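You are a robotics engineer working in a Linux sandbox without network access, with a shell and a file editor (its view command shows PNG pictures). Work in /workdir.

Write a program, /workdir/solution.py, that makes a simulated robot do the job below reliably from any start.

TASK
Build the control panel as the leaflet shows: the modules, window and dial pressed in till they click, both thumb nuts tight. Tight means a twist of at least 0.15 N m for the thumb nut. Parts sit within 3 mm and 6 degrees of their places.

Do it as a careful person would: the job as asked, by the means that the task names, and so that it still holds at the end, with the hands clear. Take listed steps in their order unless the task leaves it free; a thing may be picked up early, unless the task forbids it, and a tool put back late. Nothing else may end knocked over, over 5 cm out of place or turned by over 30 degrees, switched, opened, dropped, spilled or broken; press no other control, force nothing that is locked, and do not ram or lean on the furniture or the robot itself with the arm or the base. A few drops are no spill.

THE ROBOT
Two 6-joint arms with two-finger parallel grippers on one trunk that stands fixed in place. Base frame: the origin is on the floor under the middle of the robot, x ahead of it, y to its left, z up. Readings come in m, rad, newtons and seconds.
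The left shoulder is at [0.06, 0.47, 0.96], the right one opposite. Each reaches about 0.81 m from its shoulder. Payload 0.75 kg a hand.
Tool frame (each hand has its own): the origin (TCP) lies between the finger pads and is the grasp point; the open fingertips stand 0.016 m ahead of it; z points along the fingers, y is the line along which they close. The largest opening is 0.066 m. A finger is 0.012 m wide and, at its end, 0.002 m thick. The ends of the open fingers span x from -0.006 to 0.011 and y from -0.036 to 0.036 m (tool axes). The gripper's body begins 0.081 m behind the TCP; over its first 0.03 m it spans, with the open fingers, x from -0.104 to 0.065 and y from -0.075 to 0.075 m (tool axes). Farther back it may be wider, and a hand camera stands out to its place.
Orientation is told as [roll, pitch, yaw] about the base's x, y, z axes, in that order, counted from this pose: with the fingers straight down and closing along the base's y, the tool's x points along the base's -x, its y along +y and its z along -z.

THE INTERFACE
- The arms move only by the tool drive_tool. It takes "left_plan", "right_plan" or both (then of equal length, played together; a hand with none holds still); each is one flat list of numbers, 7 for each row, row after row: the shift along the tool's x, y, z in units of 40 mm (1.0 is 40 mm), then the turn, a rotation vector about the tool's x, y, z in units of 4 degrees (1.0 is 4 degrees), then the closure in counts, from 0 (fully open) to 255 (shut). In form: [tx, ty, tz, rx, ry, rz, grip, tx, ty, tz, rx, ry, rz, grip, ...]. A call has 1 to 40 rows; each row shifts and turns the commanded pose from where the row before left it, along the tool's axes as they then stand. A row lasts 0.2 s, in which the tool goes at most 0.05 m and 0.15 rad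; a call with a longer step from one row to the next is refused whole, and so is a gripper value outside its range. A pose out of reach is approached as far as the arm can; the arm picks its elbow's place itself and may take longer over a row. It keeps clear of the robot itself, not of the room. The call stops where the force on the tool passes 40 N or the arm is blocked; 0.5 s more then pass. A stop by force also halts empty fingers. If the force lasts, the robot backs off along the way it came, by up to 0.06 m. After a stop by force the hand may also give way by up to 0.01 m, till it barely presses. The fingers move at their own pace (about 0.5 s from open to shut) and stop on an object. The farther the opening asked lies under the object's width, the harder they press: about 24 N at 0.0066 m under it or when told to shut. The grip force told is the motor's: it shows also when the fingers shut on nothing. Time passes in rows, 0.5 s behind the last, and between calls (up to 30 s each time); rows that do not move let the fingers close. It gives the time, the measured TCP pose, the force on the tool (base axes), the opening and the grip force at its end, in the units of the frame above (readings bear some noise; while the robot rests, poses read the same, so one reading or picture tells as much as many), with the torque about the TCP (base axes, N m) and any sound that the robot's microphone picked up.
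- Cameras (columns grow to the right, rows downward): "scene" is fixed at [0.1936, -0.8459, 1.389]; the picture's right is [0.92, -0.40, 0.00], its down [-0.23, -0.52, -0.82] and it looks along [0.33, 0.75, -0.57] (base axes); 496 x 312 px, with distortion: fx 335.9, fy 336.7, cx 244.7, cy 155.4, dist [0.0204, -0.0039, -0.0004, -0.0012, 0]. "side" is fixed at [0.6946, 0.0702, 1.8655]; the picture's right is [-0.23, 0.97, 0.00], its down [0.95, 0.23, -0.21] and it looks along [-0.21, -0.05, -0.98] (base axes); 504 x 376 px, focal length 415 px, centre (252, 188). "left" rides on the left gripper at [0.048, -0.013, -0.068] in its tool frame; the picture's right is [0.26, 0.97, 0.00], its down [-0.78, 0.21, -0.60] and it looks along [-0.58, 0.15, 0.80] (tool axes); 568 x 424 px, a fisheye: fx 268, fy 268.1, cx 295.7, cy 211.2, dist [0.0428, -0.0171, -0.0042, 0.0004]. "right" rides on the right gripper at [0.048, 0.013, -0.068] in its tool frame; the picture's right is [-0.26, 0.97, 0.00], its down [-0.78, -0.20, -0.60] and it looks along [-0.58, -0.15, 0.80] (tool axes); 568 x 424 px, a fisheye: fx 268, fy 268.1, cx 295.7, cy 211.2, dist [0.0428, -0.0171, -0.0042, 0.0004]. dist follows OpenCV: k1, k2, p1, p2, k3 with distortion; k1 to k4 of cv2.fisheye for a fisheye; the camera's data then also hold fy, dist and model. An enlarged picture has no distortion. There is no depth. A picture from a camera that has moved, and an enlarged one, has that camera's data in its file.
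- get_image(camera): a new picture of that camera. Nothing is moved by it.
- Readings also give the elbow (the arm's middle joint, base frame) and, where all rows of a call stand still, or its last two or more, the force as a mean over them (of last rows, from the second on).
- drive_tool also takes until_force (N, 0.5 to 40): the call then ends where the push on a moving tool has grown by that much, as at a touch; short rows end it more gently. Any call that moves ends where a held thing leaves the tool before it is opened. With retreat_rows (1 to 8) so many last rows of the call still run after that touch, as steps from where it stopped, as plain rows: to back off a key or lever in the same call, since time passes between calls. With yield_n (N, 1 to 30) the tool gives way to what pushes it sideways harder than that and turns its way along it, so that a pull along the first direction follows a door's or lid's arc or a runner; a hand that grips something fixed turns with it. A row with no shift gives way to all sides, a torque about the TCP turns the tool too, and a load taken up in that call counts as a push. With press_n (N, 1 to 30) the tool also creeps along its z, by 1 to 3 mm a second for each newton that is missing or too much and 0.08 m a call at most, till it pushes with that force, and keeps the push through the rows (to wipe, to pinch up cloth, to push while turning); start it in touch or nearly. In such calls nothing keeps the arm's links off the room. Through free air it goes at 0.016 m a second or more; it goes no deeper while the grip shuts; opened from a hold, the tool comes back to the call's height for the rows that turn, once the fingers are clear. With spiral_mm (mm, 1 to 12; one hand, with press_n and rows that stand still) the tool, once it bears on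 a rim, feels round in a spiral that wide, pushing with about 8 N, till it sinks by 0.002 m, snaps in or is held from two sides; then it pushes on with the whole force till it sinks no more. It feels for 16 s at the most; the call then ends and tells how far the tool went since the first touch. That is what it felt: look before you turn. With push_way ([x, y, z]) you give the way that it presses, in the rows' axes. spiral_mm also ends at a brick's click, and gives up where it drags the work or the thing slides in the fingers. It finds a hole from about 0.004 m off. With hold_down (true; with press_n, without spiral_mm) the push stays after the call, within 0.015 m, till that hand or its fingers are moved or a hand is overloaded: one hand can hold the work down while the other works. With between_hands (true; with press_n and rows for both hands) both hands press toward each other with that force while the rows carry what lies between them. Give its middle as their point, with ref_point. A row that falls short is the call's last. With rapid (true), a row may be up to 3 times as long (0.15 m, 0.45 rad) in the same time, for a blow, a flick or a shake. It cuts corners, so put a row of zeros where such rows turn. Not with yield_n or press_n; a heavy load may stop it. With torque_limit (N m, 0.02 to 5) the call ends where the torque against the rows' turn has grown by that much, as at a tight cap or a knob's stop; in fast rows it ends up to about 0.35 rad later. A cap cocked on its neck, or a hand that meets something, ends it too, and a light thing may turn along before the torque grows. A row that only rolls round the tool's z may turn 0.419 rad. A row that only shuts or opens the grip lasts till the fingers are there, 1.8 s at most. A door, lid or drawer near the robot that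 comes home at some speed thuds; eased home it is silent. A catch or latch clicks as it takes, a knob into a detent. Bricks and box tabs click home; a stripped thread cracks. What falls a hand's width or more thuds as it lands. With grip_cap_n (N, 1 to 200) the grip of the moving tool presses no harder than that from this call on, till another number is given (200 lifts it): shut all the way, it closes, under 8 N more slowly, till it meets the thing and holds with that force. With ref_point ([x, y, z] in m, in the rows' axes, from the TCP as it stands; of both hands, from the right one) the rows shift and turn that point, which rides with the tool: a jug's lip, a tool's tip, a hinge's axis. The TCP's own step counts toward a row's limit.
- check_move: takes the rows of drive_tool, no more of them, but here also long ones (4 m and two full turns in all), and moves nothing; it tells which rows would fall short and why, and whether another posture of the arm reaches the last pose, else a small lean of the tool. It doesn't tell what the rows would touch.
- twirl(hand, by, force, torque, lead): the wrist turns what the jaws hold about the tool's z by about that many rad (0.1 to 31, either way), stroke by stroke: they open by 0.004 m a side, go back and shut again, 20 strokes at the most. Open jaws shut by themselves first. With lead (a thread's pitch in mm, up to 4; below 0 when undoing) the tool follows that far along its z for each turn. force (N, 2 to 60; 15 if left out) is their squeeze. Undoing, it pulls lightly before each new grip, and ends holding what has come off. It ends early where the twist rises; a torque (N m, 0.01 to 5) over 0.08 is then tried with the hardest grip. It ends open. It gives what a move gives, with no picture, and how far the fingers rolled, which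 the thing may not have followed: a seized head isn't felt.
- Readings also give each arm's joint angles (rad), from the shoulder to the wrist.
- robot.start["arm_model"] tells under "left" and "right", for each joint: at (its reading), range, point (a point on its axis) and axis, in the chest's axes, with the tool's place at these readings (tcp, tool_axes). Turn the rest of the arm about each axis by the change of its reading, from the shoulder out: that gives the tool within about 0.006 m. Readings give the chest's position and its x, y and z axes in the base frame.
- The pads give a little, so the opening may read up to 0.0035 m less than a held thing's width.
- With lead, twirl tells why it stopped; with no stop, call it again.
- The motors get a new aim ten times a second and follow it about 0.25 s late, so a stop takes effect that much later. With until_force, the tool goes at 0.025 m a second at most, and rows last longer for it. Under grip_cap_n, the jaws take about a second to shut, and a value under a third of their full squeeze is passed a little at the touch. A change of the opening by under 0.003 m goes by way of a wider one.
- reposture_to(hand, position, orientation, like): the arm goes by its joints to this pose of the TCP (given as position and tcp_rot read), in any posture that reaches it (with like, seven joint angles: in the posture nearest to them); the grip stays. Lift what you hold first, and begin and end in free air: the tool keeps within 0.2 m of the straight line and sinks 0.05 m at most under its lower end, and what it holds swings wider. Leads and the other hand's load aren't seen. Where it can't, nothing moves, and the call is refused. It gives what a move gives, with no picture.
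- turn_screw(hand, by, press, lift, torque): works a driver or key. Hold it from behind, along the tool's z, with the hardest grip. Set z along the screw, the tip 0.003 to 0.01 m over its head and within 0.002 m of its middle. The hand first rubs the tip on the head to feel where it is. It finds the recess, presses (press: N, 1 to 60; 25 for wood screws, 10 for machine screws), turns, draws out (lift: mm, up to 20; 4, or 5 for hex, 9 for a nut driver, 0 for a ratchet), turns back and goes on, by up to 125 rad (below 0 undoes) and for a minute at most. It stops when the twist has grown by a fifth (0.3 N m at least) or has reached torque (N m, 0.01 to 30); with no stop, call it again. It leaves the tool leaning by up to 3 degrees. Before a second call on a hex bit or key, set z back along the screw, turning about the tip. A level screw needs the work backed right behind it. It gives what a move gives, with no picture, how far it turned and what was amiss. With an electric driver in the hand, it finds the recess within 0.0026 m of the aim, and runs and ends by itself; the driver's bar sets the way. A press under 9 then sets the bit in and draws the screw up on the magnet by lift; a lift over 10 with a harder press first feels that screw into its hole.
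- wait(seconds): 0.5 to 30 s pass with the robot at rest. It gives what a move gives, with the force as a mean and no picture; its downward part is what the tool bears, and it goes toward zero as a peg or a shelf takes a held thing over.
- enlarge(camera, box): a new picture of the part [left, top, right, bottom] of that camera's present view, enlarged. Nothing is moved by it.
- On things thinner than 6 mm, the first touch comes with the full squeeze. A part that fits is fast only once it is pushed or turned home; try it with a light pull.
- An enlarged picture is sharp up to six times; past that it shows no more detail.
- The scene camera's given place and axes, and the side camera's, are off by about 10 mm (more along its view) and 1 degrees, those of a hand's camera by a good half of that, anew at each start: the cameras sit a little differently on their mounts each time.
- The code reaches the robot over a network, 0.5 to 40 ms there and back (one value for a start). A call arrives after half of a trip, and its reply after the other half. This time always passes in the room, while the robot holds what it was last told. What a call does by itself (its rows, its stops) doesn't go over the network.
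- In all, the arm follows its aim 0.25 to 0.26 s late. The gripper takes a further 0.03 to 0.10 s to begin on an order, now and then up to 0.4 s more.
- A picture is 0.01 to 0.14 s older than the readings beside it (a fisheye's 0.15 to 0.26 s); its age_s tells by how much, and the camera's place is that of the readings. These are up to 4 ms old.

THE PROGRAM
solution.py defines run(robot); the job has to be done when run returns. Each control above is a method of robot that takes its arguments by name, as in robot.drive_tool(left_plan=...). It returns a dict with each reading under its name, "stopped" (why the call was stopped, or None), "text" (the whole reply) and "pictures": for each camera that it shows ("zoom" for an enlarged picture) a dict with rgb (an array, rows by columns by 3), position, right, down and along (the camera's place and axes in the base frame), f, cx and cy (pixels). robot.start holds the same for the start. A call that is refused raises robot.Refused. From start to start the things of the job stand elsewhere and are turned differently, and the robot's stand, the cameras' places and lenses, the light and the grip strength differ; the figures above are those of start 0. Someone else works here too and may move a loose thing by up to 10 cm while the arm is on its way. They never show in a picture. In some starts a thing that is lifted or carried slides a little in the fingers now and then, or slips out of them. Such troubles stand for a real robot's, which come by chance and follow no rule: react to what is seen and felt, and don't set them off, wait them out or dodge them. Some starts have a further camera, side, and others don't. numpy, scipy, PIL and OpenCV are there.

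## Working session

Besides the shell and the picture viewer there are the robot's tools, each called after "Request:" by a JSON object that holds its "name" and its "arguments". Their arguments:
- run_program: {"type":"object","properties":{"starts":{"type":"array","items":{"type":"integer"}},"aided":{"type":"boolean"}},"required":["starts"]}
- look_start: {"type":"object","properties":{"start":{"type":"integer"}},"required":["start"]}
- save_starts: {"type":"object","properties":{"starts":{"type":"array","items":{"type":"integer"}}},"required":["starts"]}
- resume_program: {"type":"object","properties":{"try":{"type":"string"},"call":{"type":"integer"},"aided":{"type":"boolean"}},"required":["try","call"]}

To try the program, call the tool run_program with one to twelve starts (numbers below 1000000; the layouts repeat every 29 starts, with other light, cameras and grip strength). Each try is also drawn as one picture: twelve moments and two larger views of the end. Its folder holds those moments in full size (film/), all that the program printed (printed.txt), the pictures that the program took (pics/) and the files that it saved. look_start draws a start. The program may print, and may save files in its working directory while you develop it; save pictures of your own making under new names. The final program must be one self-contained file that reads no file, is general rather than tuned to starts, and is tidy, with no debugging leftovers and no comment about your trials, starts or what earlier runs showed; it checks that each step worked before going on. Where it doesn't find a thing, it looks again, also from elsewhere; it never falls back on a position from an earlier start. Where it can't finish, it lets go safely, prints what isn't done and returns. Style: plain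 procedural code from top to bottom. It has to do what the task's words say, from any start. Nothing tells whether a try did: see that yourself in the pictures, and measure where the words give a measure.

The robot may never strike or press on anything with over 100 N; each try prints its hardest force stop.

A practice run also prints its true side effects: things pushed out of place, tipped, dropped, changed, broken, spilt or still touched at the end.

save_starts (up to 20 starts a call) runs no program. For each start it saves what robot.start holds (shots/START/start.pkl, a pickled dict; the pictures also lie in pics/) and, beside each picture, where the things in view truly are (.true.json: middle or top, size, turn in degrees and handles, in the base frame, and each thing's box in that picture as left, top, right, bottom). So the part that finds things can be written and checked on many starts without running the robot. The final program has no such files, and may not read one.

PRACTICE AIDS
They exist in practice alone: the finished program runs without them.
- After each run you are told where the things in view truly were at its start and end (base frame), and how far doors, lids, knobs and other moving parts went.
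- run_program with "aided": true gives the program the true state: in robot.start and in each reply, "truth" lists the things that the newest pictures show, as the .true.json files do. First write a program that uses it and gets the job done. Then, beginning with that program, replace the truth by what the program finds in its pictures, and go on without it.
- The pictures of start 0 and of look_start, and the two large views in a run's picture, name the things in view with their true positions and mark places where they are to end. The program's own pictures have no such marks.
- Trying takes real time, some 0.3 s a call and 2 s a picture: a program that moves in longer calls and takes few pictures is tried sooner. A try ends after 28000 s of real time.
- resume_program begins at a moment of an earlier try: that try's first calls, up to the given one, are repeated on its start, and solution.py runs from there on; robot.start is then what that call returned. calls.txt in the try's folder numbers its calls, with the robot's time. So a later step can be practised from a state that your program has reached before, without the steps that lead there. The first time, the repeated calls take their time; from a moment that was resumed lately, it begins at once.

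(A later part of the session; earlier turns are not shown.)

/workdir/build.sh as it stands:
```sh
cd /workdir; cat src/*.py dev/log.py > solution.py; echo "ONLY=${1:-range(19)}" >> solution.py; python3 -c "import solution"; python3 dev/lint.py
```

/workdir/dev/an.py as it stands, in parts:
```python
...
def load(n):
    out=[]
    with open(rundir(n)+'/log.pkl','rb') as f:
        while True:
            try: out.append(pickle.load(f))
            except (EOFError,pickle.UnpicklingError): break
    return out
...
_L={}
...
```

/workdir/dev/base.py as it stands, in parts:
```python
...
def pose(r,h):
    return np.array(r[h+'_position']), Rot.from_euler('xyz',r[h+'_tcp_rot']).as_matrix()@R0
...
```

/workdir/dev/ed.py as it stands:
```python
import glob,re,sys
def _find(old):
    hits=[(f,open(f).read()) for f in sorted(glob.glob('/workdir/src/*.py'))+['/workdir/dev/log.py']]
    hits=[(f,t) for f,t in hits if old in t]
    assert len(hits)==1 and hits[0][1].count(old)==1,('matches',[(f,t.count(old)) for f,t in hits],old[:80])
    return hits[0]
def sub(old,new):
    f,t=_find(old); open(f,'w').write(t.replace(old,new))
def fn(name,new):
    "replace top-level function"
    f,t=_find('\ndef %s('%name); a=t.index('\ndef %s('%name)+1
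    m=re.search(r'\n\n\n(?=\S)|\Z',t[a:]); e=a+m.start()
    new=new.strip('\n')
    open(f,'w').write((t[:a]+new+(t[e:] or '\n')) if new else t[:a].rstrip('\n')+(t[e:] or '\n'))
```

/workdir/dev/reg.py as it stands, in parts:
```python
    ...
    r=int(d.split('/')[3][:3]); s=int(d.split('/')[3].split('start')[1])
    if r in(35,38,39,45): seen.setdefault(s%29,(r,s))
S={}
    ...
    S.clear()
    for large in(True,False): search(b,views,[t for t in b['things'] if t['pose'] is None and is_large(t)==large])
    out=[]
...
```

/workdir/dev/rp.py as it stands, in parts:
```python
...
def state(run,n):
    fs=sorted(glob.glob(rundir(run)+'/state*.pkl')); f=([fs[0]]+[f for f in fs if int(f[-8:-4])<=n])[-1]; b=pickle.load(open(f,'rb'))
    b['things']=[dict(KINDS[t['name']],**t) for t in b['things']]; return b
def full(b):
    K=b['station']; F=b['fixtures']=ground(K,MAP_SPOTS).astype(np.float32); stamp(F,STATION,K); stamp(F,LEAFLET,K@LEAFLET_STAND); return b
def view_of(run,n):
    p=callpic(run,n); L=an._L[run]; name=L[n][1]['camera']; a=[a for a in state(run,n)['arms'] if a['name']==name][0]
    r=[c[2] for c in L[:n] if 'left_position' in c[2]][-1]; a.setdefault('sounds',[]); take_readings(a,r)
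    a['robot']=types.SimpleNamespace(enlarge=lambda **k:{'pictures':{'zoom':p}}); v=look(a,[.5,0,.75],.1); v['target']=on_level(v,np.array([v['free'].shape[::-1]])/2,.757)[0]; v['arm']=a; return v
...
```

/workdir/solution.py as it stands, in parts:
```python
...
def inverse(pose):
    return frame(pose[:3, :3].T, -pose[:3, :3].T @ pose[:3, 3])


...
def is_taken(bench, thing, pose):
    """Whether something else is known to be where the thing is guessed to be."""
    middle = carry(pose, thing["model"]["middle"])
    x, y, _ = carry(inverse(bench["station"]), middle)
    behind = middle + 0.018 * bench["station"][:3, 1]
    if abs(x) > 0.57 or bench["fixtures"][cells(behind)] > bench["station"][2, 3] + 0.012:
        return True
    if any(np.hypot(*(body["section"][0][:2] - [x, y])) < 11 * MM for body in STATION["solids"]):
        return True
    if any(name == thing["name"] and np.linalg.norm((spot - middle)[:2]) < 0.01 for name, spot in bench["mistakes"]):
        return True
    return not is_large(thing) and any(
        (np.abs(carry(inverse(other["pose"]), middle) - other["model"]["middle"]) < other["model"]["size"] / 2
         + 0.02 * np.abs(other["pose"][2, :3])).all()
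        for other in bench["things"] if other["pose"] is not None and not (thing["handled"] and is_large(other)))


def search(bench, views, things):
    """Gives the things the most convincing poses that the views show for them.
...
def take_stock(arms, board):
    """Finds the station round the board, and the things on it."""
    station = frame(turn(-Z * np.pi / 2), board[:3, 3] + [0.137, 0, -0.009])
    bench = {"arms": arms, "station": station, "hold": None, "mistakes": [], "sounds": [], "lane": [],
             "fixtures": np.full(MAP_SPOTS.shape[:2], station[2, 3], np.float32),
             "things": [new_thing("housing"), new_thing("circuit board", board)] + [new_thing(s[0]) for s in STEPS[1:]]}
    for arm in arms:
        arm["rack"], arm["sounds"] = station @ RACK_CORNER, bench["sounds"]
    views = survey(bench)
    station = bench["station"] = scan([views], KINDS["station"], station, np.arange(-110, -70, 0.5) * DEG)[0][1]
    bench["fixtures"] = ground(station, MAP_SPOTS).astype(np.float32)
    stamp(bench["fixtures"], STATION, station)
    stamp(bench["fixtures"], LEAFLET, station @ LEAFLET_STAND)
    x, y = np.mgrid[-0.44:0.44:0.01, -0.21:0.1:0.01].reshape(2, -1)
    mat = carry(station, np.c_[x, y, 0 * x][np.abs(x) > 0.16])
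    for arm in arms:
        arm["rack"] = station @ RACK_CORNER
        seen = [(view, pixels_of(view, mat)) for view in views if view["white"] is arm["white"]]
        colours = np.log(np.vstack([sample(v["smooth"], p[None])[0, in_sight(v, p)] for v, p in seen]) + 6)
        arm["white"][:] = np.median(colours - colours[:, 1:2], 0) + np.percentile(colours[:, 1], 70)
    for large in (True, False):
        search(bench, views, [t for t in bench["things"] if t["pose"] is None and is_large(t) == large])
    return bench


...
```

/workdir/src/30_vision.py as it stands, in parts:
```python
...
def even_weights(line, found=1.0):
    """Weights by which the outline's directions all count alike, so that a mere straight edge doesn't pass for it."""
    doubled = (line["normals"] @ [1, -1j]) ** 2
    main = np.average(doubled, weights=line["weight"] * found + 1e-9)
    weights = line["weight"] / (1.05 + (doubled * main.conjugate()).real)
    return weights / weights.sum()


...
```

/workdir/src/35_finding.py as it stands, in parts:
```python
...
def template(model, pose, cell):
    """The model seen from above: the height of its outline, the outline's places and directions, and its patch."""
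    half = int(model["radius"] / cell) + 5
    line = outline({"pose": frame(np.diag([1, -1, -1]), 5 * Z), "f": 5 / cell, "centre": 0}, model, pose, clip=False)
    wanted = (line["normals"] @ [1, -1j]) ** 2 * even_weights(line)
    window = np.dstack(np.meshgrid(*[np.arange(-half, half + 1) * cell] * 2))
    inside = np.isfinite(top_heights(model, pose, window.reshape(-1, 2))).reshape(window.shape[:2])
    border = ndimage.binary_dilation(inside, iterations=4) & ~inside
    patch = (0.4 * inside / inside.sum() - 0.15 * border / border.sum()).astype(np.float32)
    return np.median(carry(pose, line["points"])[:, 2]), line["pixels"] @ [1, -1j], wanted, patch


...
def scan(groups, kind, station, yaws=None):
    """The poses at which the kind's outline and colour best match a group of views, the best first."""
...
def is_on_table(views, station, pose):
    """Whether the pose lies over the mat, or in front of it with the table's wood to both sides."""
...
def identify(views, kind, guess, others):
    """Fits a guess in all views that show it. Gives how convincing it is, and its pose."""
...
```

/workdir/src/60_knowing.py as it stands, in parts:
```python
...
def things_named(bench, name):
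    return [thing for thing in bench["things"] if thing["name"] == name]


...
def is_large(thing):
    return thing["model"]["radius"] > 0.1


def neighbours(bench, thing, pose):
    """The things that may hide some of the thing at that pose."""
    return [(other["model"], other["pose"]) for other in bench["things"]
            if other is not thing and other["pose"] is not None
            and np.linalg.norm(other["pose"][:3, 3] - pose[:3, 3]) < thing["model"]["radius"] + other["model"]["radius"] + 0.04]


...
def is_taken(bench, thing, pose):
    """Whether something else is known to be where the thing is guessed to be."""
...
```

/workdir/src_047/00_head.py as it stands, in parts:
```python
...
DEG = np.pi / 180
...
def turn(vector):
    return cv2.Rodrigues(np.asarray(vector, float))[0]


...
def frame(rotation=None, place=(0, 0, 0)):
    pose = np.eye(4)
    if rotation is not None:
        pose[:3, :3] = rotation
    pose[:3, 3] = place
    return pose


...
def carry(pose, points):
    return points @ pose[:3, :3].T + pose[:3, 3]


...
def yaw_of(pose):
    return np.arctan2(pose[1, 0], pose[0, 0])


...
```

```bash
cd /workdir; sed -i 's/    if r in(35,38,39,45): /    if r in(35,38,39,45) and s!=206 and (s%29>20 or s%29%2 and s%29>1): /' dev/reg.py; export OMP_NUM_THREADS=1 OPENBLAS_NUM_THREADS=1; (timeout 560 python3 dev/reg.py 0 > tmp/r0.txt 2>&1 &  timeout 560 python3 dev/reg.py 1 > tmp/r1.txt 2>&1; wait); cat tmp/r0.txt tmp/r1.txt
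```

```text
3 (39, 177) [-0.1 -1.2  0. ] ['fascia 1.85', 'housing 1.98', 'buzzer 2.07'] []
7 (35, 123) [-3.   1.3 -0.5] ['fascia 1.96', 'housing 2.02', 'thumb nut 2.15'] []
11 (45, 243) [ 0.3  0.1 -0.5] ['fascia 1.84', 'housing 2.00', 'selector switch 2.29'] ['grey button NONE(old 4)']
15 (45, 247) [ 1.2 -0.9  0. ] ['housing 1.97', 'fascia 2.01', 'grey button 2.13'] []
19 (35, 135) [0.4 1.9 0. ] ['fascia 1.83', 'housing 1.97', 'grey button 2.37'] []
22 (35, 138) [0.2 0.3 0. ] ['fascia 1.98', 'housing 2.02', 'window 2.35'] []
24 (45, 256) [1.2 0.7 0. ] ['fascia 1.99', 'housing 2.02', 'window 2.30'] []
26 (39, 229) [-0.1 -0.5  0. ] ['housing 1.99', 'fascia 2.03', 'selector switch 2.26'] []
28 (39, 231) [-0.2  1.2  0. ] ['fascia 1.79', 'housing 1.98', 'window 2.06'] []
5 (35, 121) [ 1.1 -0.1  0. ] ['fascia 1.98', 'housing 2.03', 'window 2.31'] []
9 (45, 241) [-1.4 -0.6  0. ] ['selector switch 1.70', 'fascia 1.71', 'housing 2.01'] []
13 (45, 245) [-0.6 -0.9  0. ] ['housing 1.98', 'fascia 1.98', 'grey button 2.19'] []
17 (38, 162) [1.5 0.6 0. ] ['fascia 1.72', 'thumb nut 1.85', 'housing 1.97'] []
21 (45, 253) [0.5 0.8 0. ] ['housing 1.95', 'fascia 2.00', 'selector switch 2.33'] []
23 (35, 139) [ 1.  -0.4  0. ] ['selector switch 1.78', 'fascia 1.97', 'housing 1.98'] []
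25 (38, 170) [ 0.4 -0.6  0. ] ['fascia 1.58', 'window 1.71', 'housing 2.00'] ['fascia [539.  10.] old [array([ 703., -337.])]']
27 (45, 259) [-1.  -0.4  0. ] ['relay 1.88', 'fascia 1.98', 'housing 1.99'] []
```

```bash
cd /workdir/dev; python3 - <<'E'
from ed import *
sub('''    wanted = (line["normals"] @ [1, -1j]) ** 2 * even_weights(line)
''','''    weights = even_weights(line) if pose[2, 2] < 0.5 else line["weight"] / line["weight"].sum()
    wanted = (line["normals"] @ [1, -1j]) ** 2 * weights
''')
E
cd ..; grep -E "search (grey|window|fascia)" runs/045_start243/notes.txt runs/038_start170/notes.txt| head -20;  grep -E "examine grey" runs/045_start243/notes.txt | head -12;  sed -i 's/ and s!=206 and (s%29>20 or s%29%2 and s%29>1): / and s in (243,170): /' dev/reg.py; export OMP_NUM_THREADS=1 OPENBLAS_NUM_THREADS=1; (timeout 560 python3 dev/reg.py 0 > tmp/r0.txt 2>&1 &  timeout 560 python3 dev/reg.py 1 > tmp/r1.txt 2>&1; wait); cat tmp/r0.txt tmp/r1.txt
```

```text
runs/045_start243/notes.txt:76  search fascia 1.90 [ 494.6 -253.7 757.6]
runs/045_start243/notes.txt:76  search window 2.51 [ 536.1 -402.7 757.3]
runs/045_start243/notes.txt:76  search grey button 2.58 [630.7 71.2 766.1]
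runs/045_start243/notes.txt:76  search grey button 2.36 [471. 424.7 766.1]
runs/045_start243/notes.txt:76  search grey button 2.30 [630.5 306.9 767.4]
runs/045_start243/notes.txt:76  search grey button 1.96 [638.1 192.7 766.8]
runs/038_start170/notes.txt:76  search fascia 1.65 [ 702.6 -336.9 755.2]
runs/038_start170/notes.txt:76  search grey button 2.53 [606.4 172.3 764.3]
runs/038_start170/notes.txt:76  search grey button 2.52 [308.8 162.5 763.7]
runs/038_start170/notes.txt:76  search grey button 2.48 [319. 338.1 763.2]
runs/038_start170/notes.txt:76  search grey button 2.30 [597. 255.7 763. ]
runs/038_start170/notes.txt:76  search window 1.82 [ 604.3 -347.1 752.2]
399  examine grey button left 0.76 [ 1. -0.9 0.1] tilt 1.55 foot -0.16
428  examine grey button left 0.83 [-0.7 0.4 1.2] tilt 1.11 foot 10.65
432  examine grey button left 0.71 [ 1. -0.1 0.5] tilt 1.60 foot 0.97
435  examine grey button left 0.91 [ 0.6 -0.6 1.9] tilt 2.37 foot 2.34
464  examine grey button left 0.72 [-1.3 1.4 0.6] tilt 1.04 foot 10.62
468  examine grey button left 0.87 [-1.3 0.1 1.3] tilt 1.37 foot 2.42
486  examine grey button left 0.85 [-0.9 0.9 1.2] tilt 0.37 foot 0.33
512  examine grey button right 0.80 [-0.4 -0.4 0.2] tilt 0.44 foot 10.52
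517  examine grey button left 0.84 [0.5 1.2 1.6] tilt 1.24 foot 1.39
538  examine grey button left 0.83 [-0.8 0.9 1.2] tilt 0.52 foot 0.45
575  examine grey button right 0.76 [-0.4 -0.2 -0.3] tilt 0.26 foot 10.05
11 (45, 243) [0.3 0.1 0. ] ['fascia 1.89', 'housing 2.00', 'selector switch 2.29'] ['grey button NONE(old 4)']
25 (38, 170) [ 0.4 -0.6  0. ] ['fascia 1.59', 'window 1.78', 'housing 2.00'] ['fascia [539.  12.] old [array([ 703., -337.])]']
```

```bash
cd /workdir; cat > tmp/s6.py <<'E'
import sys,time; sys.path.insert(0,'/workdir/dev')
from rp import *
for run,name,spot in (((38,170),'fascia',(.703,-.337)),((45,243),'grey button',(.638,.193))):
    b=full(state(run,0)); load(run); L=an._L[run] if run in an._L else load(run)
    ns=[n for n in range(77) if L[n][0]=='enlarge'][-12:]
    views=[view_of(run,n) for n in ns]
    th=things_named(b,name)[0]
    print(b['station'][:3,3]*1e3,yaw_of(b['station'])/DEG)
    for t in b['things']:
        if t['name']==name or name=='fascia' and not is_large(t): t['pose']=None
    for s,p in scan([views] if is_large(th) else [[v] for v in views],th,b['station'])[:14]:
        near=np.hypot(*(p[:2,3]-spot))<.012
        print(round(s,2),p[:3,3]*1e3,round(p[2,2]),is_taken(b,th,p),is_on_table(views,b['station'],p),near, identify(views,th,p,neighbours(b,th,p))[0] if near and not is_large(th) else '')
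E
python3 tmp/s6.py
```

```text
[540.6  13.1 748.7] -87.0
0.59 [539.   12.5 748.7] 1 False True False 
0.55 [643.   -7.5 748.7] 1 False True False 
0.53 [635.  104.5 748.7] 1 False True False 
0.51 [399.   10.5 748.7] 1 False True False 
0.5 [639.   46.5 748.7] 1 False True False 
0.49 [637.   68.5 748.7] 1 False True False 
0.49 [645.  -57.5 748.7] 1 False True False 
0.46 [647.  -89.5 748.7] 1 False True False 
0.46 [645.  168.5 748.7] 1 True True False 
0.46 [543.  -51.5 748.7] 1 False True False 
0.44 [633.  150.5 748.7] 1 False True False 
0.43 [437.  406.5 748.7] 1 False True False 
0.43 [439.    6.5 748.7] 1 False True False 
0.43 [ 683.  -357.5  748.7] 1 False True False 
[538.6  -7.7 751.1] -92.5
1.17 [631.1  70.8 751.1] 1 False True False 
1.17 [470.7 424.3 751.1] 1 False True False 
1.15 [470.2 424.7 751.1] 1 False True False 
1.13 [630.4 306.8 751.1] 1 False True False 
0.97 [380.7 429.3 751.1] 1 True True False 
0.95 [ 489.6 -277.5  751.1] 1 True True False 
0.92 [ 547.2 -281.3  751.1] 1 True True False 
0.92 [ 581.2 -282.3  751.1] 1 True True False 
0.92 [514.1 195.8 751.1] 1 True True False 
0.91 [ 461.6 -276.5  751.1] 1 True True False 
0.91 [338.  282.6 751.1] 1 True True False 
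0.91 [375.9  24.7 751.1] 1 True True False 
0.91 [ 520.2 -279.3  751.1] 1 True True False 
0.9 [ 589.2 -236.3  751.1] 1 True True False 
```

```bash
cd /workdir; python3 - <<'E'
s=open('tmp/s6.py').read()
s=s.replace("    th=things_named","""    K0=frame(turn(-Z*np.pi/2),b['things'][1]['pose'][:3,3]+[.137,0,-.009]); T=[carry(K0,np.array([x,y,0])) for x in np.arange(-.45,.5,.18) for y in(-.13,.04)]
    for v in views: t=min(T,key=lambda t:np.linalg.norm(t-v['target'])); print(np.round((t-v['target'])[:2]*1e3),end=''); v['target']=t
    th=things_named""").replace('[:14]:','[:60]:').replace("        print(round(s,2)","        if near or s>1.1 or is_large(th) and s>.55: print(round(s,2)")
open('tmp/s6.py','w').write(s)
E
python3 tmp/s6.py
```

```text
[30.  3.][31.  3.][30.  0.][28.  3.][26.  3.][29.  2.][28. -7.][27. -6.][25. -6.][26. -7.][24. -7.][24. -5.][540.6  13.1 748.7] -87.0
0.65 [ 702.6 -336.9  748.7] 1 False True True 
0.59 [538.6  13.1 748.7] 1 False True False 
[25. 10.][28. 12.][23. 11.][25. 11.][24. 12.][25.  9.][30. -8.][28. -8.][27. -7.][ 27. -10.][26. -7.][27. -8.][538.6  -7.7 751.1] -92.5
1.18 [630.5  70.8 751.1] 1 False True False 
1.16 [470.6 424.  751.1] 1 False True False 
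1.15 [470.9 424.2 751.1] 1 False True False 
1.12 [629.6 305.9 751.1] 1 False True False 
0.72 [639.5 192.8 751.1] 1 False True True 1.2470859855767331
```

```bash
cd /workdir/dev; python3 - <<'E'
from ed import *
sub('''    return not is_large(thing) and any(
        (np.abs(carry(inverse(other["pose"]), middle) - other["model"]["middle"]) < other["model"]["size"] / 2
         + 0.02 * np.abs(other["pose"][2, :3])).all()
        for other in bench["things"] if other["pose"] is not None and not (thing["handled"] and is_large(other)))
''','''    # A large thing may cover small ones, and a thing that has been handled may have fallen on a large one.
    others = [other for other in bench["things"] if not (thing["handled"] if is_large(other) else is_large(thing))]
    return any((np.abs(carry(inverse(other["pose"]), middle) - other["model"]["middle"]) < other["model"]["size"] / 2
                + 0.02 * np.abs(other["pose"][2, :3])).all() for other in others if other["pose"] is not None)
''')
sub('''    for large in (True, False):
        search(bench, views, [t for t in bench["things"] if t["pose"] is None and is_large(t) == large])
''','''    for name in ("housing", "fascia"):
        search(bench, views, things_named(bench, name))
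    search(bench, views, [thing for thing in bench["things"] if not is_large(thing)])
''')
E
cd ..; python3 - <<'E'
s=open('dev/reg.py').read()
s=s.replace("    old=[","""    K0=frame(turn(-Z*np.pi/2),b['things'][1]['pose'][:3,3]+[.137,0,-.009]); T=[carry(K0,np.array([x,y,0])) for x in np.arange(-.45,.5,.18) for y in(-.13,.04)]
    for v in views: v['target']=min(T,key=lambda t:np.linalg.norm(t-v['target']))
    old=[""").replace("""    for large in(True,False): search(b,views,[t for t in b['things'] if t['pose'] is None and is_large(t)==large])""","""    for name in ("housing", "fascia"): search(b, views, things_named(b, name))
    search(b,views,[t for t in b['things'] if not is_large(t)])""")
open('dev/reg.py','w').write(s)
E
export OMP_NUM_THREADS=1 OPENBLAS_NUM_THREADS=1; (timeout 560 python3 dev/reg.py 0 > tmp/r0.txt 2>&1 &  timeout 560 python3 dev/reg.py 1 > tmp/r1.txt 2>&1; wait); cat tmp/r0.txt tmp/r1.txt; sh build.sh; cat dev/e26.py >> solution.py; python3 -c "import solution"
```

```text
11 (45, 243) [0. 0. 0.] ['fascia 1.90', 'grey button 1.96', 'housing 2.00'] []
25 (38, 170) [-2.   0.  -0.5] ['fascia 1.65', 'window 1.83', 'housing 2.00'] []
```

Request:
{"name": "run_program", "arguments": {"starts": [293,295,298,300,302,304,306,309,311,313,315,317]}}

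```text
start 293: the program ran to its end; ended at 1873 s after 1286 calls; force stops 0; side effects: none; picture: runs/049_start293/film.png
truly, at the start (base frame, m): panel housing middle [0.527, 0.203, 0.771], turned -89.0 degrees; circuit board middle [0.392, 0.206, 0.767], turned -89.0 degrees; grey push button middle [0.313, 0.59, 0.764], turned -159.0 degrees; grey push button middle [0.306, 0.549, 0.764], turned -28.0 degrees; grey push button middle [0.31, 0.373, 0.764], turned 176.0 degrees; grey push button middle [0.55, 0.624, 0.764], turned -59.0 degrees; green push button middle [0.606, 0.376, 0.764], turned -121.0 degrees; red push button middle [0.334, 0.509, 0.764], turned -179.0 degrees; light ring middle [0.574, 0.539, 0.754], turned -87.0 degrees; fascia middle [0.494, -0.046, 0.764], turned 1.0 degrees; display module middle [0.429, 0.622, 0.758], turned 82.0 degrees; selector switch middle [0.397, 0.525, 0.767], turned 101.0 degrees; relay middle [0.617, 0.201, 0.757], turned 49.0 degrees; relay middle [0.545, 0.436, 0.757], turned -136.0 degrees; coding plug middle [0.454, 0.402, 0.757], turned 165.0 degrees; buzzer middle [0.31, 0.417, 0.756], turned 149.0 degrees
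truly, at the end (base frame, m): panel housing middle [0.516, 0.245, 0.771], turned -96.0 degrees; circuit board middle [0.516, 0.245, 0.766], turned -96.0 degrees; grey push button middle [0.313, 0.59, 0.764], turned -159.0 degrees; grey push button middle [0.306, 0.549, 0.764], turned -28.0 degrees; grey push button middle [0.494, 0.271, 0.774], turned 130.0 degrees; grey push button middle [0.55, 0.624, 0.764], turned -59.0 degrees; green push button middle [0.481, 0.154, 0.774], turned 118.0 degrees; red push button middle [0.527, 0.143, 0.774], turned 12.0 degrees; light ring middle [0.525, 0.329, 0.776], turned -136.0 degrees; fascia middle [0.517, 0.245, 0.775], turned -96.0 degrees; display module middle [0.532, 0.211, 0.768], turned -96.0 degrees; selector switch middle [0.525, 0.329, 0.777], turned 173.0 degrees; relay middle [0.617, 0.201, 0.757], turned 49.0 degrees; relay middle [0.503, 0.369, 0.767], turned -96.0 degrees; coding plug middle [0.475, 0.125, 0.767], turned -96.0 degrees; buzzer middle [0.493, 0.302, 0.766], turned -176.0 degrees
The control panel is built.

start 295: the program ran to its end; ended at 2795 s after 1813 calls; force stops 0; side effects: none; picture: runs/049_start295/film.png
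truly, at the start (base frame, m): panel housing middle [0.503, -0.028, 0.771], turned -92.0 degrees; circuit board middle [0.385, -0.031, 0.767], turned 86.0 degrees; grey push button middle [0.528, 0.253, 0.764], turned -95.0 degrees; grey push button middle [0.353, 0.274, 0.764], turned -33.0 degrees; grey push button middle [0.637, 0.231, 0.764], turned -146.0 degrees; grey push button middle [0.582, -0.059, 0.764], turned 94.0 degrees; green push button middle [0.576, 0.246, 0.764], turned 113.0 degrees; red push button middle [0.33, 0.308, 0.764], turned 81.0 degrees; light ring middle [0.44, 0.164, 0.754], turned 179.0 degrees; fascia middle [0.46, -0.275, 0.764], turned -2.0 degrees; display module middle [0.452, 0.328, 0.758], turned 51.0 degrees; selector switch middle [0.394, 0.229, 0.767], turned -27.0 degrees; relay middle [0.445, 0.398, 0.757], turned 21.0 degrees; relay middle [0.491, 0.418, 0.757], turned 59.0 degrees; coding plug middle [0.399, 0.412, 0.757], turned 14.0 degrees; buzzer middle [0.356, 0.383, 0.756], turned 85.0 degrees
truly, at the end (base frame, m): panel housing middle [0.486, -0.032, 0.771], turned -94.0 degrees; circuit board middle [0.485, -0.031, 0.766], turned -94.0 degrees; grey push button middle [0.528, 0.253, 0.764], turned -95.0 degrees; grey push button middle [0.353, 0.274, 0.764], turned -33.0 degrees; grey push button middle [0.637, 0.231, 0.764], turned -146.0 degrees; grey push button middle [0.463, -0.005, 0.774], turned 120.0 degrees; green push button middle [0.453, -0.123, 0.774], turned 51.0 degrees; red push button middle [0.5, -0.133, 0.774], turned -1.0 degrees; light ring middle [0.492, 0.054, 0.776], turned 147.0 degrees; fascia middle [0.486, -0.032, 0.775], turned -94.0 degrees; display module middle [0.503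, -0.065, 0.768], turned -94.0 degrees; selector switch middle [0.492, 0.054, 0.777], turned 86.0 degrees; relay middle [0.468, 0.093, 0.767], turned 86.0 degrees; relay middle [0.491, 0.418, 0.757], turned 59.0 degrees; coding plug middle [0.448, -0.153, 0.767], turned -94.0 degrees; buzzer middle [0.461, 0.025, 0.766], turned -38.0 degrees
The control panel is built.

start 298: the program ran to its end; ended at 2944 s after 1588 calls; force stops 0; side effects: none; picture: runs/049_start298/film.png
truly, at the start (base frame, m): panel housing middle [0.557, -0.035, 0.771], turned -90.0 degrees; circuit board middle [0.441, -0.005, 0.767], turned -89.0 degrees; grey push button middle [0.567, 0.296, 0.764], turned 48.0 degrees; grey push button middle [0.652, 0.067, 0.764], turned -135.0 degrees; grey push button middle [0.642, 0.358, 0.764], turned -150.0 degrees; grey push button middle [0.504, 0.313, 0.764], turned -4.0 degrees; green push button middle [0.522, 0.255, 0.764], turned 35.0 degrees; red push button middle [0.637, 0.281, 0.764], turned -69.0 degrees; light ring middle [0.584, 0.378, 0.754], turned 147.0 degrees; fascia middle [0.522, -0.283, 0.764], turned 0.0 degrees; display module middle [0.408, 0.392, 0.758], turned 169.0 degrees; selector switch middle [0.469, 0.304, 0.767], turned -96.0 degrees; relay middle [0.354, 0.097, 0.757], turned 119.0 degrees; relay middle [0.647, 0.129, 0.757], turned -47.0 degrees; coding plug middle [0.511, 0.428, 0.748], turned -36.0 degrees; buzzer middle [0.535, 0.348, 0.756], turned 79.0 degrees
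truly, at the end (base frame, m): panel housing middle [0.521, -0.022, 0.771], turned -85.0 degrees; circuit board middle [0.521, -0.022, 0.766], turned -85.0 degrees; grey push button middle [0.567, 0.296, 0.764], turned 48.0 degrees; grey push button middle [0.494, 0.0, 0.774], turned -116.0 degrees; grey push button middle [0.642, 0.358, 0.764], turned -150.0 degrees; grey push button middle [0.504, 0.313, 0.764], turned -4.0 degrees; green push button middle [0.504, -0.117, 0.774], turned -7.0 degrees; red push button middle [0.551, -0.12, 0.774], turned -73.0 degrees; light ring middle [0.513, 0.063, 0.776], turned -130.0 degrees; fascia middle [0.509, -0.325, 0.76], turned -1.0 degrees; display module middle [0.544, -0.052, 0.768], turned -85.0 degrees; selector switch middle [0.514, 0.063, 0.777], turned -175.0 degrees; relay middle [0.484, 0.097, 0.767], turned 96.0 degrees; relay middle [0.647, 0.129, 0.757], turned -47.0 degrees; coding plug middle [0.504, -0.148, 0.767], turned -85.0 degrees; buzzer middle [0.525, 0.224, 0.762], turned 111.0 degrees
Stopped: out of time. Not done: fascia, thumb nut, thumb nut, dial, window.

start 300: the program ran to its end; ended at 2566 s after 1525 calls; force stops 0; side effects: none; picture: runs/049_start300/film.png
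truly, at the start (base frame, m): panel housing middle [0.557, -0.035, 0.771], turned -90.0 degrees; circuit board middle [0.422, -0.03, 0.767], turned -90.0 degrees; grey push button middle [0.47, 0.32, 0.764], turned 127.0 degrees; grey push button middle [0.638, 0.109, 0.764], turned -119.0 degrees; grey push button middle [0.666, 0.276, 0.764], turned 16.0 degrees; grey push button middle [0.348, 0.286, 0.764], turned 142.0 degrees; green push button middle [0.466, 0.367, 0.764], turned 11.0 degrees; red push button middle [0.524, 0.33, 0.764], turned 89.0 degrees; light ring middle [0.472, 0.428, 0.75], turned 174.0 degrees; fascia middle [0.522, -0.283, 0.764], turned 0.0 degrees; display module middle [0.403, 0.176, 0.758], turned 119.0 degrees; selector switch middle [0.627, 0.34, 0.767], turned 8.0 degrees; relay middle [0.559, 0.4, 0.757], turned -167.0 degrees; relay middle [0.651, 0.204, 0.757], turned 58.0 degrees; coding plug middle [0.366, 0.345, 0.757], turned 77.0 degrees; buzzer middle [0.414, 0.429, 0.747], turned 0.0 degrees
truly, at the end (base frame, m): panel housing middle [0.516, -0.197, 0.771], turned -91.0 degrees; circuit board middle [0.516, -0.197, 0.766], turned -91.0 degrees; grey push button middle [0.47, 0.32, 0.764], turned 127.0 degrees; grey push button middle [0.491, -0.173, 0.774], turned -157.0 degrees; grey push button middle [0.666, 0.276, 0.764], turned 16.0 degrees; grey push button middle [0.348, 0.286, 0.764], turned 142.0 degrees; green push button middle [0.49, -0.291, 0.774], turned -107.0 degrees; red push button middle [0.536, -0.298, 0.774], turned 161.0 degrees; light ring middle [0.518, -0.113, 0.776], turned -61.0 degrees; fascia middle [0.516, -0.197, 0.775], turned -91.0 degrees; display module middle [0.535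, -0.23, 0.768], turned -91.0 degrees; selector switch middle [0.518, -0.112, 0.777], turned -1.0 degrees; relay middle [0.559, 0.4, 0.757], turned -167.0 degrees; relay middle [0.492, -0.075, 0.767], turned 88.0 degrees; coding plug middle [0.486, -0.321, 0.767], turned -91.0 degrees; buzzer middle [0.488, -0.143, 0.766], turned 5.0 degrees
Stopped: out of time. Not done: window.

start 302: the program ran to its end; ended at 2976 s after 1821 calls; force stops 0; side effects: none; picture: runs/049_start302/film.png
truly, at the start (base frame, m): panel housing middle [0.537, -0.176, 0.771], turned -86.0 degrees; circuit board middle [0.402, -0.18, 0.767], turned -86.0 degrees; grey push button middle [0.333, -0.213, 0.764], turned -37.0 degrees; grey push button middle [0.338, 0.107, 0.764], turned -14.0 degrees; grey push button middle [0.317, 0.006, 0.764], turned -122.0 degrees; grey push button middle [0.562, 0.202, 0.764], turned 89.0 degrees; green push button middle [0.446, 0.137, 0.764], turned -133.0 degrees; red push button middle [0.568, 0.158, 0.764], turned -77.0 degrees; light ring middle [0.468, 0.262, 0.754], turned 32.0 degrees; fascia middle [0.659, -0.573, 0.758], turned 101.0 degrees; display module middle [0.592, 0.061, 0.758], turned 107.0 degrees; selector switch middle [0.406, 0.218, 0.767], turned -163.0 degrees; relay middle [0.323, 0.06, 0.757], turned 5.0 degrees; relay middle [0.523, 0.149, 0.757], turned 139.0 degrees; coding plug middle [0.483, 0.168, 0.757], turned 75.0 degrees; buzzer middle [0.327, -0.076, 0.756], turned 6.0 degrees
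truly, at the end (base frame, m): panel housing middle [0.512, -0.299, 0.771], turned -86.0 degrees; circuit board middle [0.512, -0.299, 0.766], turned -86.0 degrees; grey push button middle [0.486, -0.276, 0.774], turned -79.0 degrees; grey push button middle [0.338, 0.107, 0.764], turned -14.0 degrees; grey push button middle [0.317, 0.006, 0.764], turned -122.0 degrees; grey push button middle [0.562, 0.202, 0.764], turned 89.0 degrees; green push button middle [0.493, -0.394, 0.774], turned -158.0 degrees; red push button middle [0.541, -0.397, 0.774], turned -1.0 degrees; light ring middle [0.507, -0.214, 0.776], turned 95.0 degrees; fascia middle [0.513, -0.299, 0.775], turned -86.0 degrees; display module middle [0.534, -0.33, 0.768], turned -87.0 degrees; selector switch middle [0.507, -0.214, 0.777], turned 94.0 degrees; relay middle [0.323, 0.06, 0.757], turned 5.0 degrees; relay middle [0.478, -0.179, 0.767], turned -86.0 degrees; coding plug middle [0.492, -0.424, 0.767], turned 95.0 degrees; buzzer middle [0.48, -0.247, 0.766], turned 87.0 degrees
Stopped: out of time. Not done: window.

start 304: the program ran to its end; ended at 2486 s after 1718 calls; force stops 0; side effects: none; picture: runs/049_start304/film.png
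truly, at the start (base frame, m): panel housing middle [0.58, -0.028, 0.771], turned -91.0 degrees; circuit board middle [0.445, -0.022, 0.767], turned -91.0 degrees; grey push button middle [0.448, 0.212, 0.764], turned -47.0 degrees; grey push button middle [0.446, 0.256, 0.764], turned 42.0 degrees; grey push button middle [0.433, 0.299, 0.764], turned -43.0 degrees; grey push button middle [0.466, 0.152, 0.764], turned 5.0 degrees; green push button middle [0.461, 0.383, 0.764], turned 98.0 degrees; red push button middle [0.557, 0.388, 0.764], turned 103.0 degrees; light ring middle [0.684, 0.35, 0.754], turned 79.0 degrees; fascia middle [0.622, -0.39, 0.759], turned 94.0 degrees; display module middle [0.401, 0.167, 0.758], turned 169.0 degrees; selector switch middle [0.629, 0.413, 0.767], turned -142.0 degrees; relay middle [0.589, 0.216, 0.757], turned 93.0 degrees; relay middle [0.367, 0.303, 0.757], turned -122.0 degrees; coding plug middle [0.472, 0.418, 0.757], turned 74.0 degrees; buzzer middle [0.625, 0.315, 0.756], turned 143.0 degrees
truly, at the end (base frame, m): panel housing middle [0.538, -0.316, 0.771], turned -87.0 degrees; circuit board middle [0.538, -0.315, 0.766], turned -87.0 degrees; grey push button middle [0.448, 0.212, 0.764], turned -47.0 degrees; grey push button middle [0.446, 0.256, 0.764], turned 42.0 degrees; grey push button middle [0.433, 0.299, 0.764], turned -43.0 degrees; grey push button middle [0.512, -0.293, 0.774], turned -96.0 degrees; green push button middle [0.518, -0.411, 0.774], turned -14.0 degrees; red push button middle [0.566, -0.414, 0.774], turned 67.0 degrees; light ring middle [0.533, -0.23, 0.776], turned -45.0 degrees; fascia middle [0.538, -0.315, 0.775], turned -87.0 degrees; display module middle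 [0.56, -0.346, 0.768], turned -87.0 degrees; selector switch middle [0.533, -0.231, 0.777], turned 94.0 degrees; relay middle [0.503, -0.195, 0.767], turned 93.0 degrees; relay middle [0.367, 0.303, 0.757], turned -122.0 degrees; coding plug middle [0.517, -0.441, 0.767], turned -86.0 degrees; buzzer middle [0.506, -0.263, 0.766], turned 64.0 degrees
The control panel is built.

start 306: the program ran to its end; ended at 2960 s after 1858 calls; force stops 0; side effects: none; picture: runs/049_start306/film.png
truly, at the start (base frame, m): panel housing middle [0.525, -0.011, 0.771], turned -93.0 degrees; circuit board middle [0.373, -0.065, 0.767], turned -93.0 degrees; grey push button middle [0.619, 0.025, 0.764], turned 128.0 degrees; grey push button middle [0.422, 0.314, 0.764], turned 172.0 degrees; grey push button middle [0.612, 0.346, 0.764], turned -97.0 degrees; grey push button middle [0.427, 0.281, 0.764], turned 172.0 degrees; green push button middle [0.417, 0.393, 0.764], turned -40.0 degrees; red push button middle [0.63, 0.089, 0.764], turned 4.0 degrees; light ring middle [0.483, 0.398, 0.754], turned 45.0 degrees; fascia middle [0.632, -0.347, 0.763], turned -28.0 degrees; display module middle [0.404, 0.132, 0.758], turned -171.0 degrees; selector switch middle [0.351, 0.375, 0.767], turned -31.0 degrees; relay middle [0.403, 0.248, 0.757], turned -115.0 degrees; relay middle [0.326, 0.324, 0.757], turned 74.0 degrees; coding plug middle [0.386, 0.441, 0.757], turned 1.0 degrees; buzzer middle [0.638, 0.296, 0.756], turned 62.0 degrees
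truly, at the end (base frame, m): panel housing middle [0.497, 0.017, 0.771], turned -84.0 degrees; circuit board middle [0.497, 0.016, 0.766], turned -85.0 degrees; grey push button middle [0.47, 0.038, 0.774], turned -37.0 degrees; grey push button middle [0.422, 0.314, 0.764], turned 172.0 degrees; grey push button middle [0.612, 0.346, 0.764], turned -97.0 degrees; grey push button middle [0.427, 0.281, 0.764], turned 172.0 degrees; green push button middle [0.481, -0.08, 0.774], turned -40.0 degrees; red push button middle [0.528, -0.081, 0.774], turned -154.0 degrees; light ring middle [0.489, 0.101, 0.776], turned 35.0 degrees; fascia middle [0.497, 0.017, 0.775], turned -84.0 degrees; display module middle [0.52, -0.014, 0.768], turned -85.0 degrees; selector switch middle [0.489, 0.101, 0.777], turned -85.0 degrees; relay middle [0.459, 0.135, 0.767], turned -85.0 degrees; relay middle [0.326, 0.324, 0.757], turned 74.0 degrees; coding plug middle [0.481, -0.11, 0.767], turned -85.0 degrees; buzzer middle [0.463, 0.067, 0.766], turned 84.0 degrees
The control panel is built.

start 309: the program ran to its end; ended at 2721 s after 1587 calls; force stops 0; side effects: none; picture: runs/049_start309/film.png
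truly, at the start (base frame, m): panel housing middle [0.557, -0.035, 0.771], turned -90.0 degrees; circuit board middle [0.422, -0.03, 0.767], turned -90.0 degrees; grey push button middle [0.338, 0.362, 0.764], turned 117.0 degrees; grey push button middle [0.64, -0.059, 0.764], turned -18.0 degrees; grey push button middle [0.352, 0.208, 0.764], turned 170.0 degrees; grey push button middle [0.431, 0.156, 0.764], turned -85.0 degrees; green push button middle [0.587, 0.329, 0.764], turned 117.0 degrees; red push button middle [0.337, 0.305, 0.764], turned -79.0 degrees; light ring middle [0.515, 0.459, 0.745], turned -130.0 degrees; fascia middle [0.492, -0.276, 0.764], turned 10.0 degrees; display module middle [0.526, 0.348, 0.758], turned 121.0 degrees; selector switch middle [0.505, 0.245, 0.767], turned 85.0 degrees; relay middle [0.396, 0.384, 0.757], turned -25.0 degrees; relay middle [0.633, 0.236, 0.757], turned 140.0 degrees; coding plug middle [0.499, 0.222, 0.757], turned 176.0 degrees; buzzer middle [0.639, 0.108, 0.756], turned -16.0 degrees
truly, at the end (base frame, m): panel housing middle [0.525, -0.189, 0.771], turned -89.0 degrees; circuit board middle [0.525, -0.189, 0.766], turned -88.0 degrees; grey push button middle [0.338, 0.362, 0.764], turned 117.0 degrees; grey push button middle [0.499, -0.166, 0.774], turned -21.0 degrees; grey push button middle [0.352, 0.208, 0.764], turned 170.0 degrees; grey push button middle [0.431, 0.156, 0.764], turned -85.0 degrees; green push button middle [0.503, -0.284, 0.774], turned 74.0 degrees; red push button middle [0.55, -0.289, 0.774], turned 113.0 degrees; light ring middle [0.523, -0.104, 0.776], turned 135.0 degrees; fascia middle [0.525, -0.19, 0.775], turned -88.0 degrees; display module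 middle [0.546, -0.22, 0.768], turned -89.0 degrees; selector switch middle [0.523, -0.104, 0.777], turned 2.0 degrees; relay middle [0.396, 0.384, 0.757], turned -25.0 degrees; relay middle [0.495, -0.068, 0.767], turned 93.0 degrees; coding plug middle [0.501, -0.314, 0.767], turned 91.0 degrees; buzzer middle [0.495, -0.136, 0.766], turned -2.0 degrees
Stopped: out of time. Not done: window.

start 311: the program ran to its end; ended at 200 s after 121 calls; force stops 0; side effects: none; picture: runs/049_start311/film.png
truly, at the start (base frame, m): panel housing middle [0.514, -0.065, 0.771], turned -84.0 degrees; circuit board middle [0.324, -0.038, 0.767], turned 80.0 degrees; grey push button middle [0.51, 0.358, 0.764], turned -124.0 degrees; grey push button middle [0.575, 0.248, 0.764], turned 144.0 degrees; grey push button middle [0.359, 0.273, 0.764], turned -14.0 degrees; grey push button middle [0.478, 0.207, 0.764], turned 43.0 degrees; green push button middle [0.312, 0.327, 0.764], turned 111.0 degrees; red push button middle [0.336, 0.219, 0.764], turned -10.0 degrees; light ring middle [0.597, 0.298, 0.754], turned -180.0 degrees; fascia middle [0.445, -0.303, 0.764], turned 0.0 degrees; display module middle [0.306, 0.165, 0.758], turned 17.0 degrees; selector switch middle [0.321, 0.381, 0.767], turned -55.0 degrees; relay middle [0.376, 0.393, 0.757], turned -111.0 degrees; relay middle [0.452, 0.176, 0.757], turned -2.0 degrees; coding plug middle [0.417, 0.104, 0.757], turned 55.0 degrees; buzzer middle [0.456, 0.383, 0.756], turned -33.0 degrees
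truly, at the end (base frame, m): panel housing middle [0.514, -0.065, 0.771], turned -84.0 degrees; circuit board middle [0.324, -0.038, 0.767], turned 80.0 degrees; grey push button middle [0.51, 0.358, 0.764], turned -124.0 degrees; grey push button middle [0.575, 0.248, 0.764], turned 144.0 degrees; grey push button middle [0.359, 0.273, 0.764], turned -14.0 degrees; grey push button middle [0.478, 0.207, 0.764], turned 43.0 degrees; green push button middle [0.312, 0.327, 0.764], turned 111.0 degrees; red push button middle [0.336, 0.219, 0.764], turned -10.0 degrees; light ring middle [0.597, 0.298, 0.754], turned -180.0 degrees; fascia middle [0.445, -0.303, 0.764], turned 0.0 degrees; display module middle [0.306, 0.165, 0.758], turned 17.0 degrees; selector switch middle [0.321, 0.381, 0.767], turned -55.0 degrees; relay middle [0.376, 0.393, 0.757], turned -111.0 degrees; relay middle [0.452, 0.176, 0.757], turned -2.0 degrees; coding plug middle [0.417, 0.104, 0.757], turned 55.0 degrees; buzzer middle [0.456, 0.383, 0.756], turned -33.0 degrees
Stopped: the left hand doesn't see the circuit board and its fingers well enough. Not done: circuit board, selector switch, display, buzzer, coding plug, relay, relay, grey button, grey button, grey button, grey button, green button, red button, light ring, fascia, thumb nut, thumb nut, dial, window.

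start 313: the program ran to its end; ended at 1918 s after 1422 calls; force stops 0; side effects: none; picture: runs/049_start313/film.png
truly, at the start (base frame, m): panel housing middle [0.569, -0.044, 0.771], turned -91.0 degrees; circuit board middle [0.434, -0.037, 0.767], turned -91.0 degrees; grey push button middle [0.476, 0.146, 0.764], turned -42.0 degrees; grey push button middle [0.477, 0.273, 0.764], turned -135.0 degrees; grey push button middle [0.368, 0.281, 0.764], turned -95.0 degrees; grey push button middle [0.395, 0.223, 0.764], turned -120.0 degrees; green push button middle [0.649, 0.067, 0.764], turned -44.0 degrees; red push button middle [0.407, 0.371, 0.764], turned -128.0 degrees; light ring middle [0.525, 0.359, 0.754], turned 102.0 degrees; fascia middle [0.531, -0.292, 0.764], turned -1.0 degrees; display module middle [0.393, 0.162, 0.758], turned 173.0 degrees; selector switch middle [0.619, 0.414, 0.765], turned 147.0 degrees; relay middle [0.654, 0.228, 0.757], turned 126.0 degrees; relay middle [0.523, 0.309, 0.757], turned 144.0 degrees; coding plug middle [0.465, 0.306, 0.757], turned -50.0 degrees; buzzer middle [0.617, 0.355, 0.756], turned 121.0 degrees
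truly, at the end (base frame, m): panel housing middle [0.514, -0.302, 0.771], turned -96.0 degrees; circuit board middle [0.513, -0.302, 0.766], turned -96.0 degrees; grey push button middle [0.491, -0.276, 0.774], turned -125.0 degrees; grey push button middle [0.477, 0.273, 0.764], turned -135.0 degrees; grey push button middle [0.368, 0.281, 0.764], turned -95.0 degrees; grey push button middle [0.395, 0.223, 0.764], turned -120.0 degrees; green push button middle [0.479, -0.394, 0.774], turned -98.0 degrees; red push button middle [0.526, -0.404, 0.774], turned -30.0 degrees; light ring middle [0.522, -0.218, 0.776], turned 0.0 degrees; fascia middle [0.514, -0.303, 0.775], turned -96.0 degrees; display module middle [0.53, -0.336, 0.768], turned -96.0 degrees; selector switch middle [0.522, -0.218, 0.777], turned -5.0 degrees; relay middle [0.499, -0.178, 0.767], turned 84.0 degrees; relay middle [0.523, 0.309, 0.757], turned 144.0 degrees; coding plug middle [0.473, -0.423, 0.767], turned -97.0 degrees; buzzer middle [0.49, -0.246, 0.766], turned -137.0 degrees
The control panel is built.

start 315: the program ran to its end; ended at 2554 s after 1605 calls; force stops 0; side effects: none; picture: runs/049_start315/film.png
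truly, at the start (base frame, m): panel housing middle [0.54, 0.017, 0.771], turned -86.0 degrees; circuit board middle [0.405, 0.013, 0.767], turned -86.0 degrees; grey push button middle [0.597, 0.262, 0.764], turned 166.0 degrees; grey push button middle [0.309, 0.165, 0.764], turned 151.0 degrees; grey push button middle [0.608, 0.179, 0.764], turned 130.0 degrees; grey push button middle [0.317, 0.341, 0.764], turned 163.0 degrees; green push button middle [0.62, 0.063, 0.764], turned -116.0 degrees; red push button middle [0.559, 0.197, 0.764], turned -146.0 degrees; light ring middle [0.442, 0.443, 0.754], turned 17.0 degrees; fascia middle [0.704, -0.33, 0.761], turned -136.0 degrees; display module middle [0.402, 0.384, 0.758], turned 10.0 degrees; selector switch middle [0.377, 0.311, 0.767], turned 12.0 degrees; relay middle [0.396, 0.213, 0.757], turned -161.0 degrees; relay middle [0.401, 0.48, 0.747], turned -1.0 degrees; coding plug middle [0.322, 0.203, 0.757], turned 177.0 degrees; buzzer middle [0.515, 0.362, 0.756], turned 12.0 degrees
truly, at the end (base frame, m): panel housing middle [0.511, -0.013, 0.771], turned -89.0 degrees; circuit board middle [0.511, -0.013, 0.766], turned -89.0 degrees; grey push button middle [0.597, 0.262, 0.764], turned 166.0 degrees; grey push button middle [0.309, 0.165, 0.764], turned 151.0 degrees; grey push button middle [0.486, 0.011, 0.774], turned -32.0 degrees; grey push button middle [0.317, 0.341, 0.764], turned 163.0 degrees; green push button middle [0.488, -0.108, 0.774], turned 44.0 degrees; red push button middle [0.534, -0.113, 0.774], turned 136.0 degrees; light ring middle [0.511, 0.072, 0.776], turned 15.0 degrees; fascia middle [0.512, -0.013, 0.775], turned -89.0 degrees; display module middle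 [0.532, -0.045, 0.768], turned -89.0 degrees; selector switch middle [0.51, 0.072, 0.777], turned 1.0 degrees; relay middle [0.483, 0.108, 0.767], turned 91.0 degrees; relay middle [0.401, 0.48, 0.747], turned -1.0 degrees; coding plug middle [0.485, -0.138, 0.767], turned 91.0 degrees; buzzer middle [0.482, 0.04, 0.766], turned 69.0 degrees
The control panel is built.

start 317: the program ran to its end; ended at 3088 s after 2062 calls; force stops 0; side effects: none; picture: runs/049_start317/film.png
truly, at the start (base frame, m): panel housing middle [0.522, -0.017, 0.771], turned -90.0 degrees; circuit board middle [0.387, -0.013, 0.767], turned -90.0 degrees; grey push button middle [0.606, 0.072, 0.764], turned 55.0 degrees; grey push button middle [0.423, 0.187, 0.764], turned -88.0 degrees; grey push button middle [0.311, 0.248, 0.764], turned -118.0 degrees; grey push button middle [0.323, 0.394, 0.764], turned 151.0 degrees; green push button middle [0.382, 0.386, 0.764], turned 161.0 degrees; red push button middle [0.523, 0.292, 0.764], turned 127.0 degrees; light ring middle [0.44, 0.387, 0.754], turned -124.0 degrees; fascia middle [0.489, -0.265, 0.764], turned 0.0 degrees; display module middle [0.629, 0.29, 0.758], turned 131.0 degrees; selector switch middle [0.588, 0.382, 0.767], turned 104.0 degrees; relay middle [0.346, 0.294, 0.757], turned 135.0 degrees; relay middle [0.387, 0.439, 0.754], turned 134.0 degrees; coding plug middle [0.491, 0.396, 0.757], turned 77.0 degrees; buzzer middle [0.474, 0.239, 0.756], turned 2.0 degrees
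truly, at the end (base frame, m): panel housing middle [0.638, 0.228, 0.771], turned -88.0 degrees; circuit board middle [0.638, 0.228, 0.766], turned -88.0 degrees; grey push button middle [0.613, 0.251, 0.774], turned -78.0 degrees; grey push button middle [0.387, 0.172, 0.756], turned 81.0 degrees; grey push button middle [0.311, 0.248, 0.764], turned -118.0 degrees; grey push button middle [0.323, 0.394, 0.764], turned 151.0 degrees; green push button middle [0.618, 0.133, 0.774], turned 104.0 degrees; red push button middle [0.387, -0.011, 0.764], turned -11.0 degrees; light ring middle [0.634, 0.313, 0.776], turned 176.0 degrees; fascia middle [0.638, 0.228, 0.775], turned -88.0 degrees; display module middle [0.66, 0.197, 0.768], turned -87.0 degrees; selector switch middle [0.635, 0.313, 0.777], turned -178.0 degrees; relay middle [0.606, 0.349, 0.767], turned -88.0 degrees; relay middle [0.387, 0.439, 0.754], turned 133.0 degrees; coding plug middle [0.616, 0.103, 0.767], turned -87.0 degrees; buzzer middle [0.607, 0.281, 0.766], turned 123.0 degrees
Stopped: out of time. Not done: thumb nut, dial, window.
```

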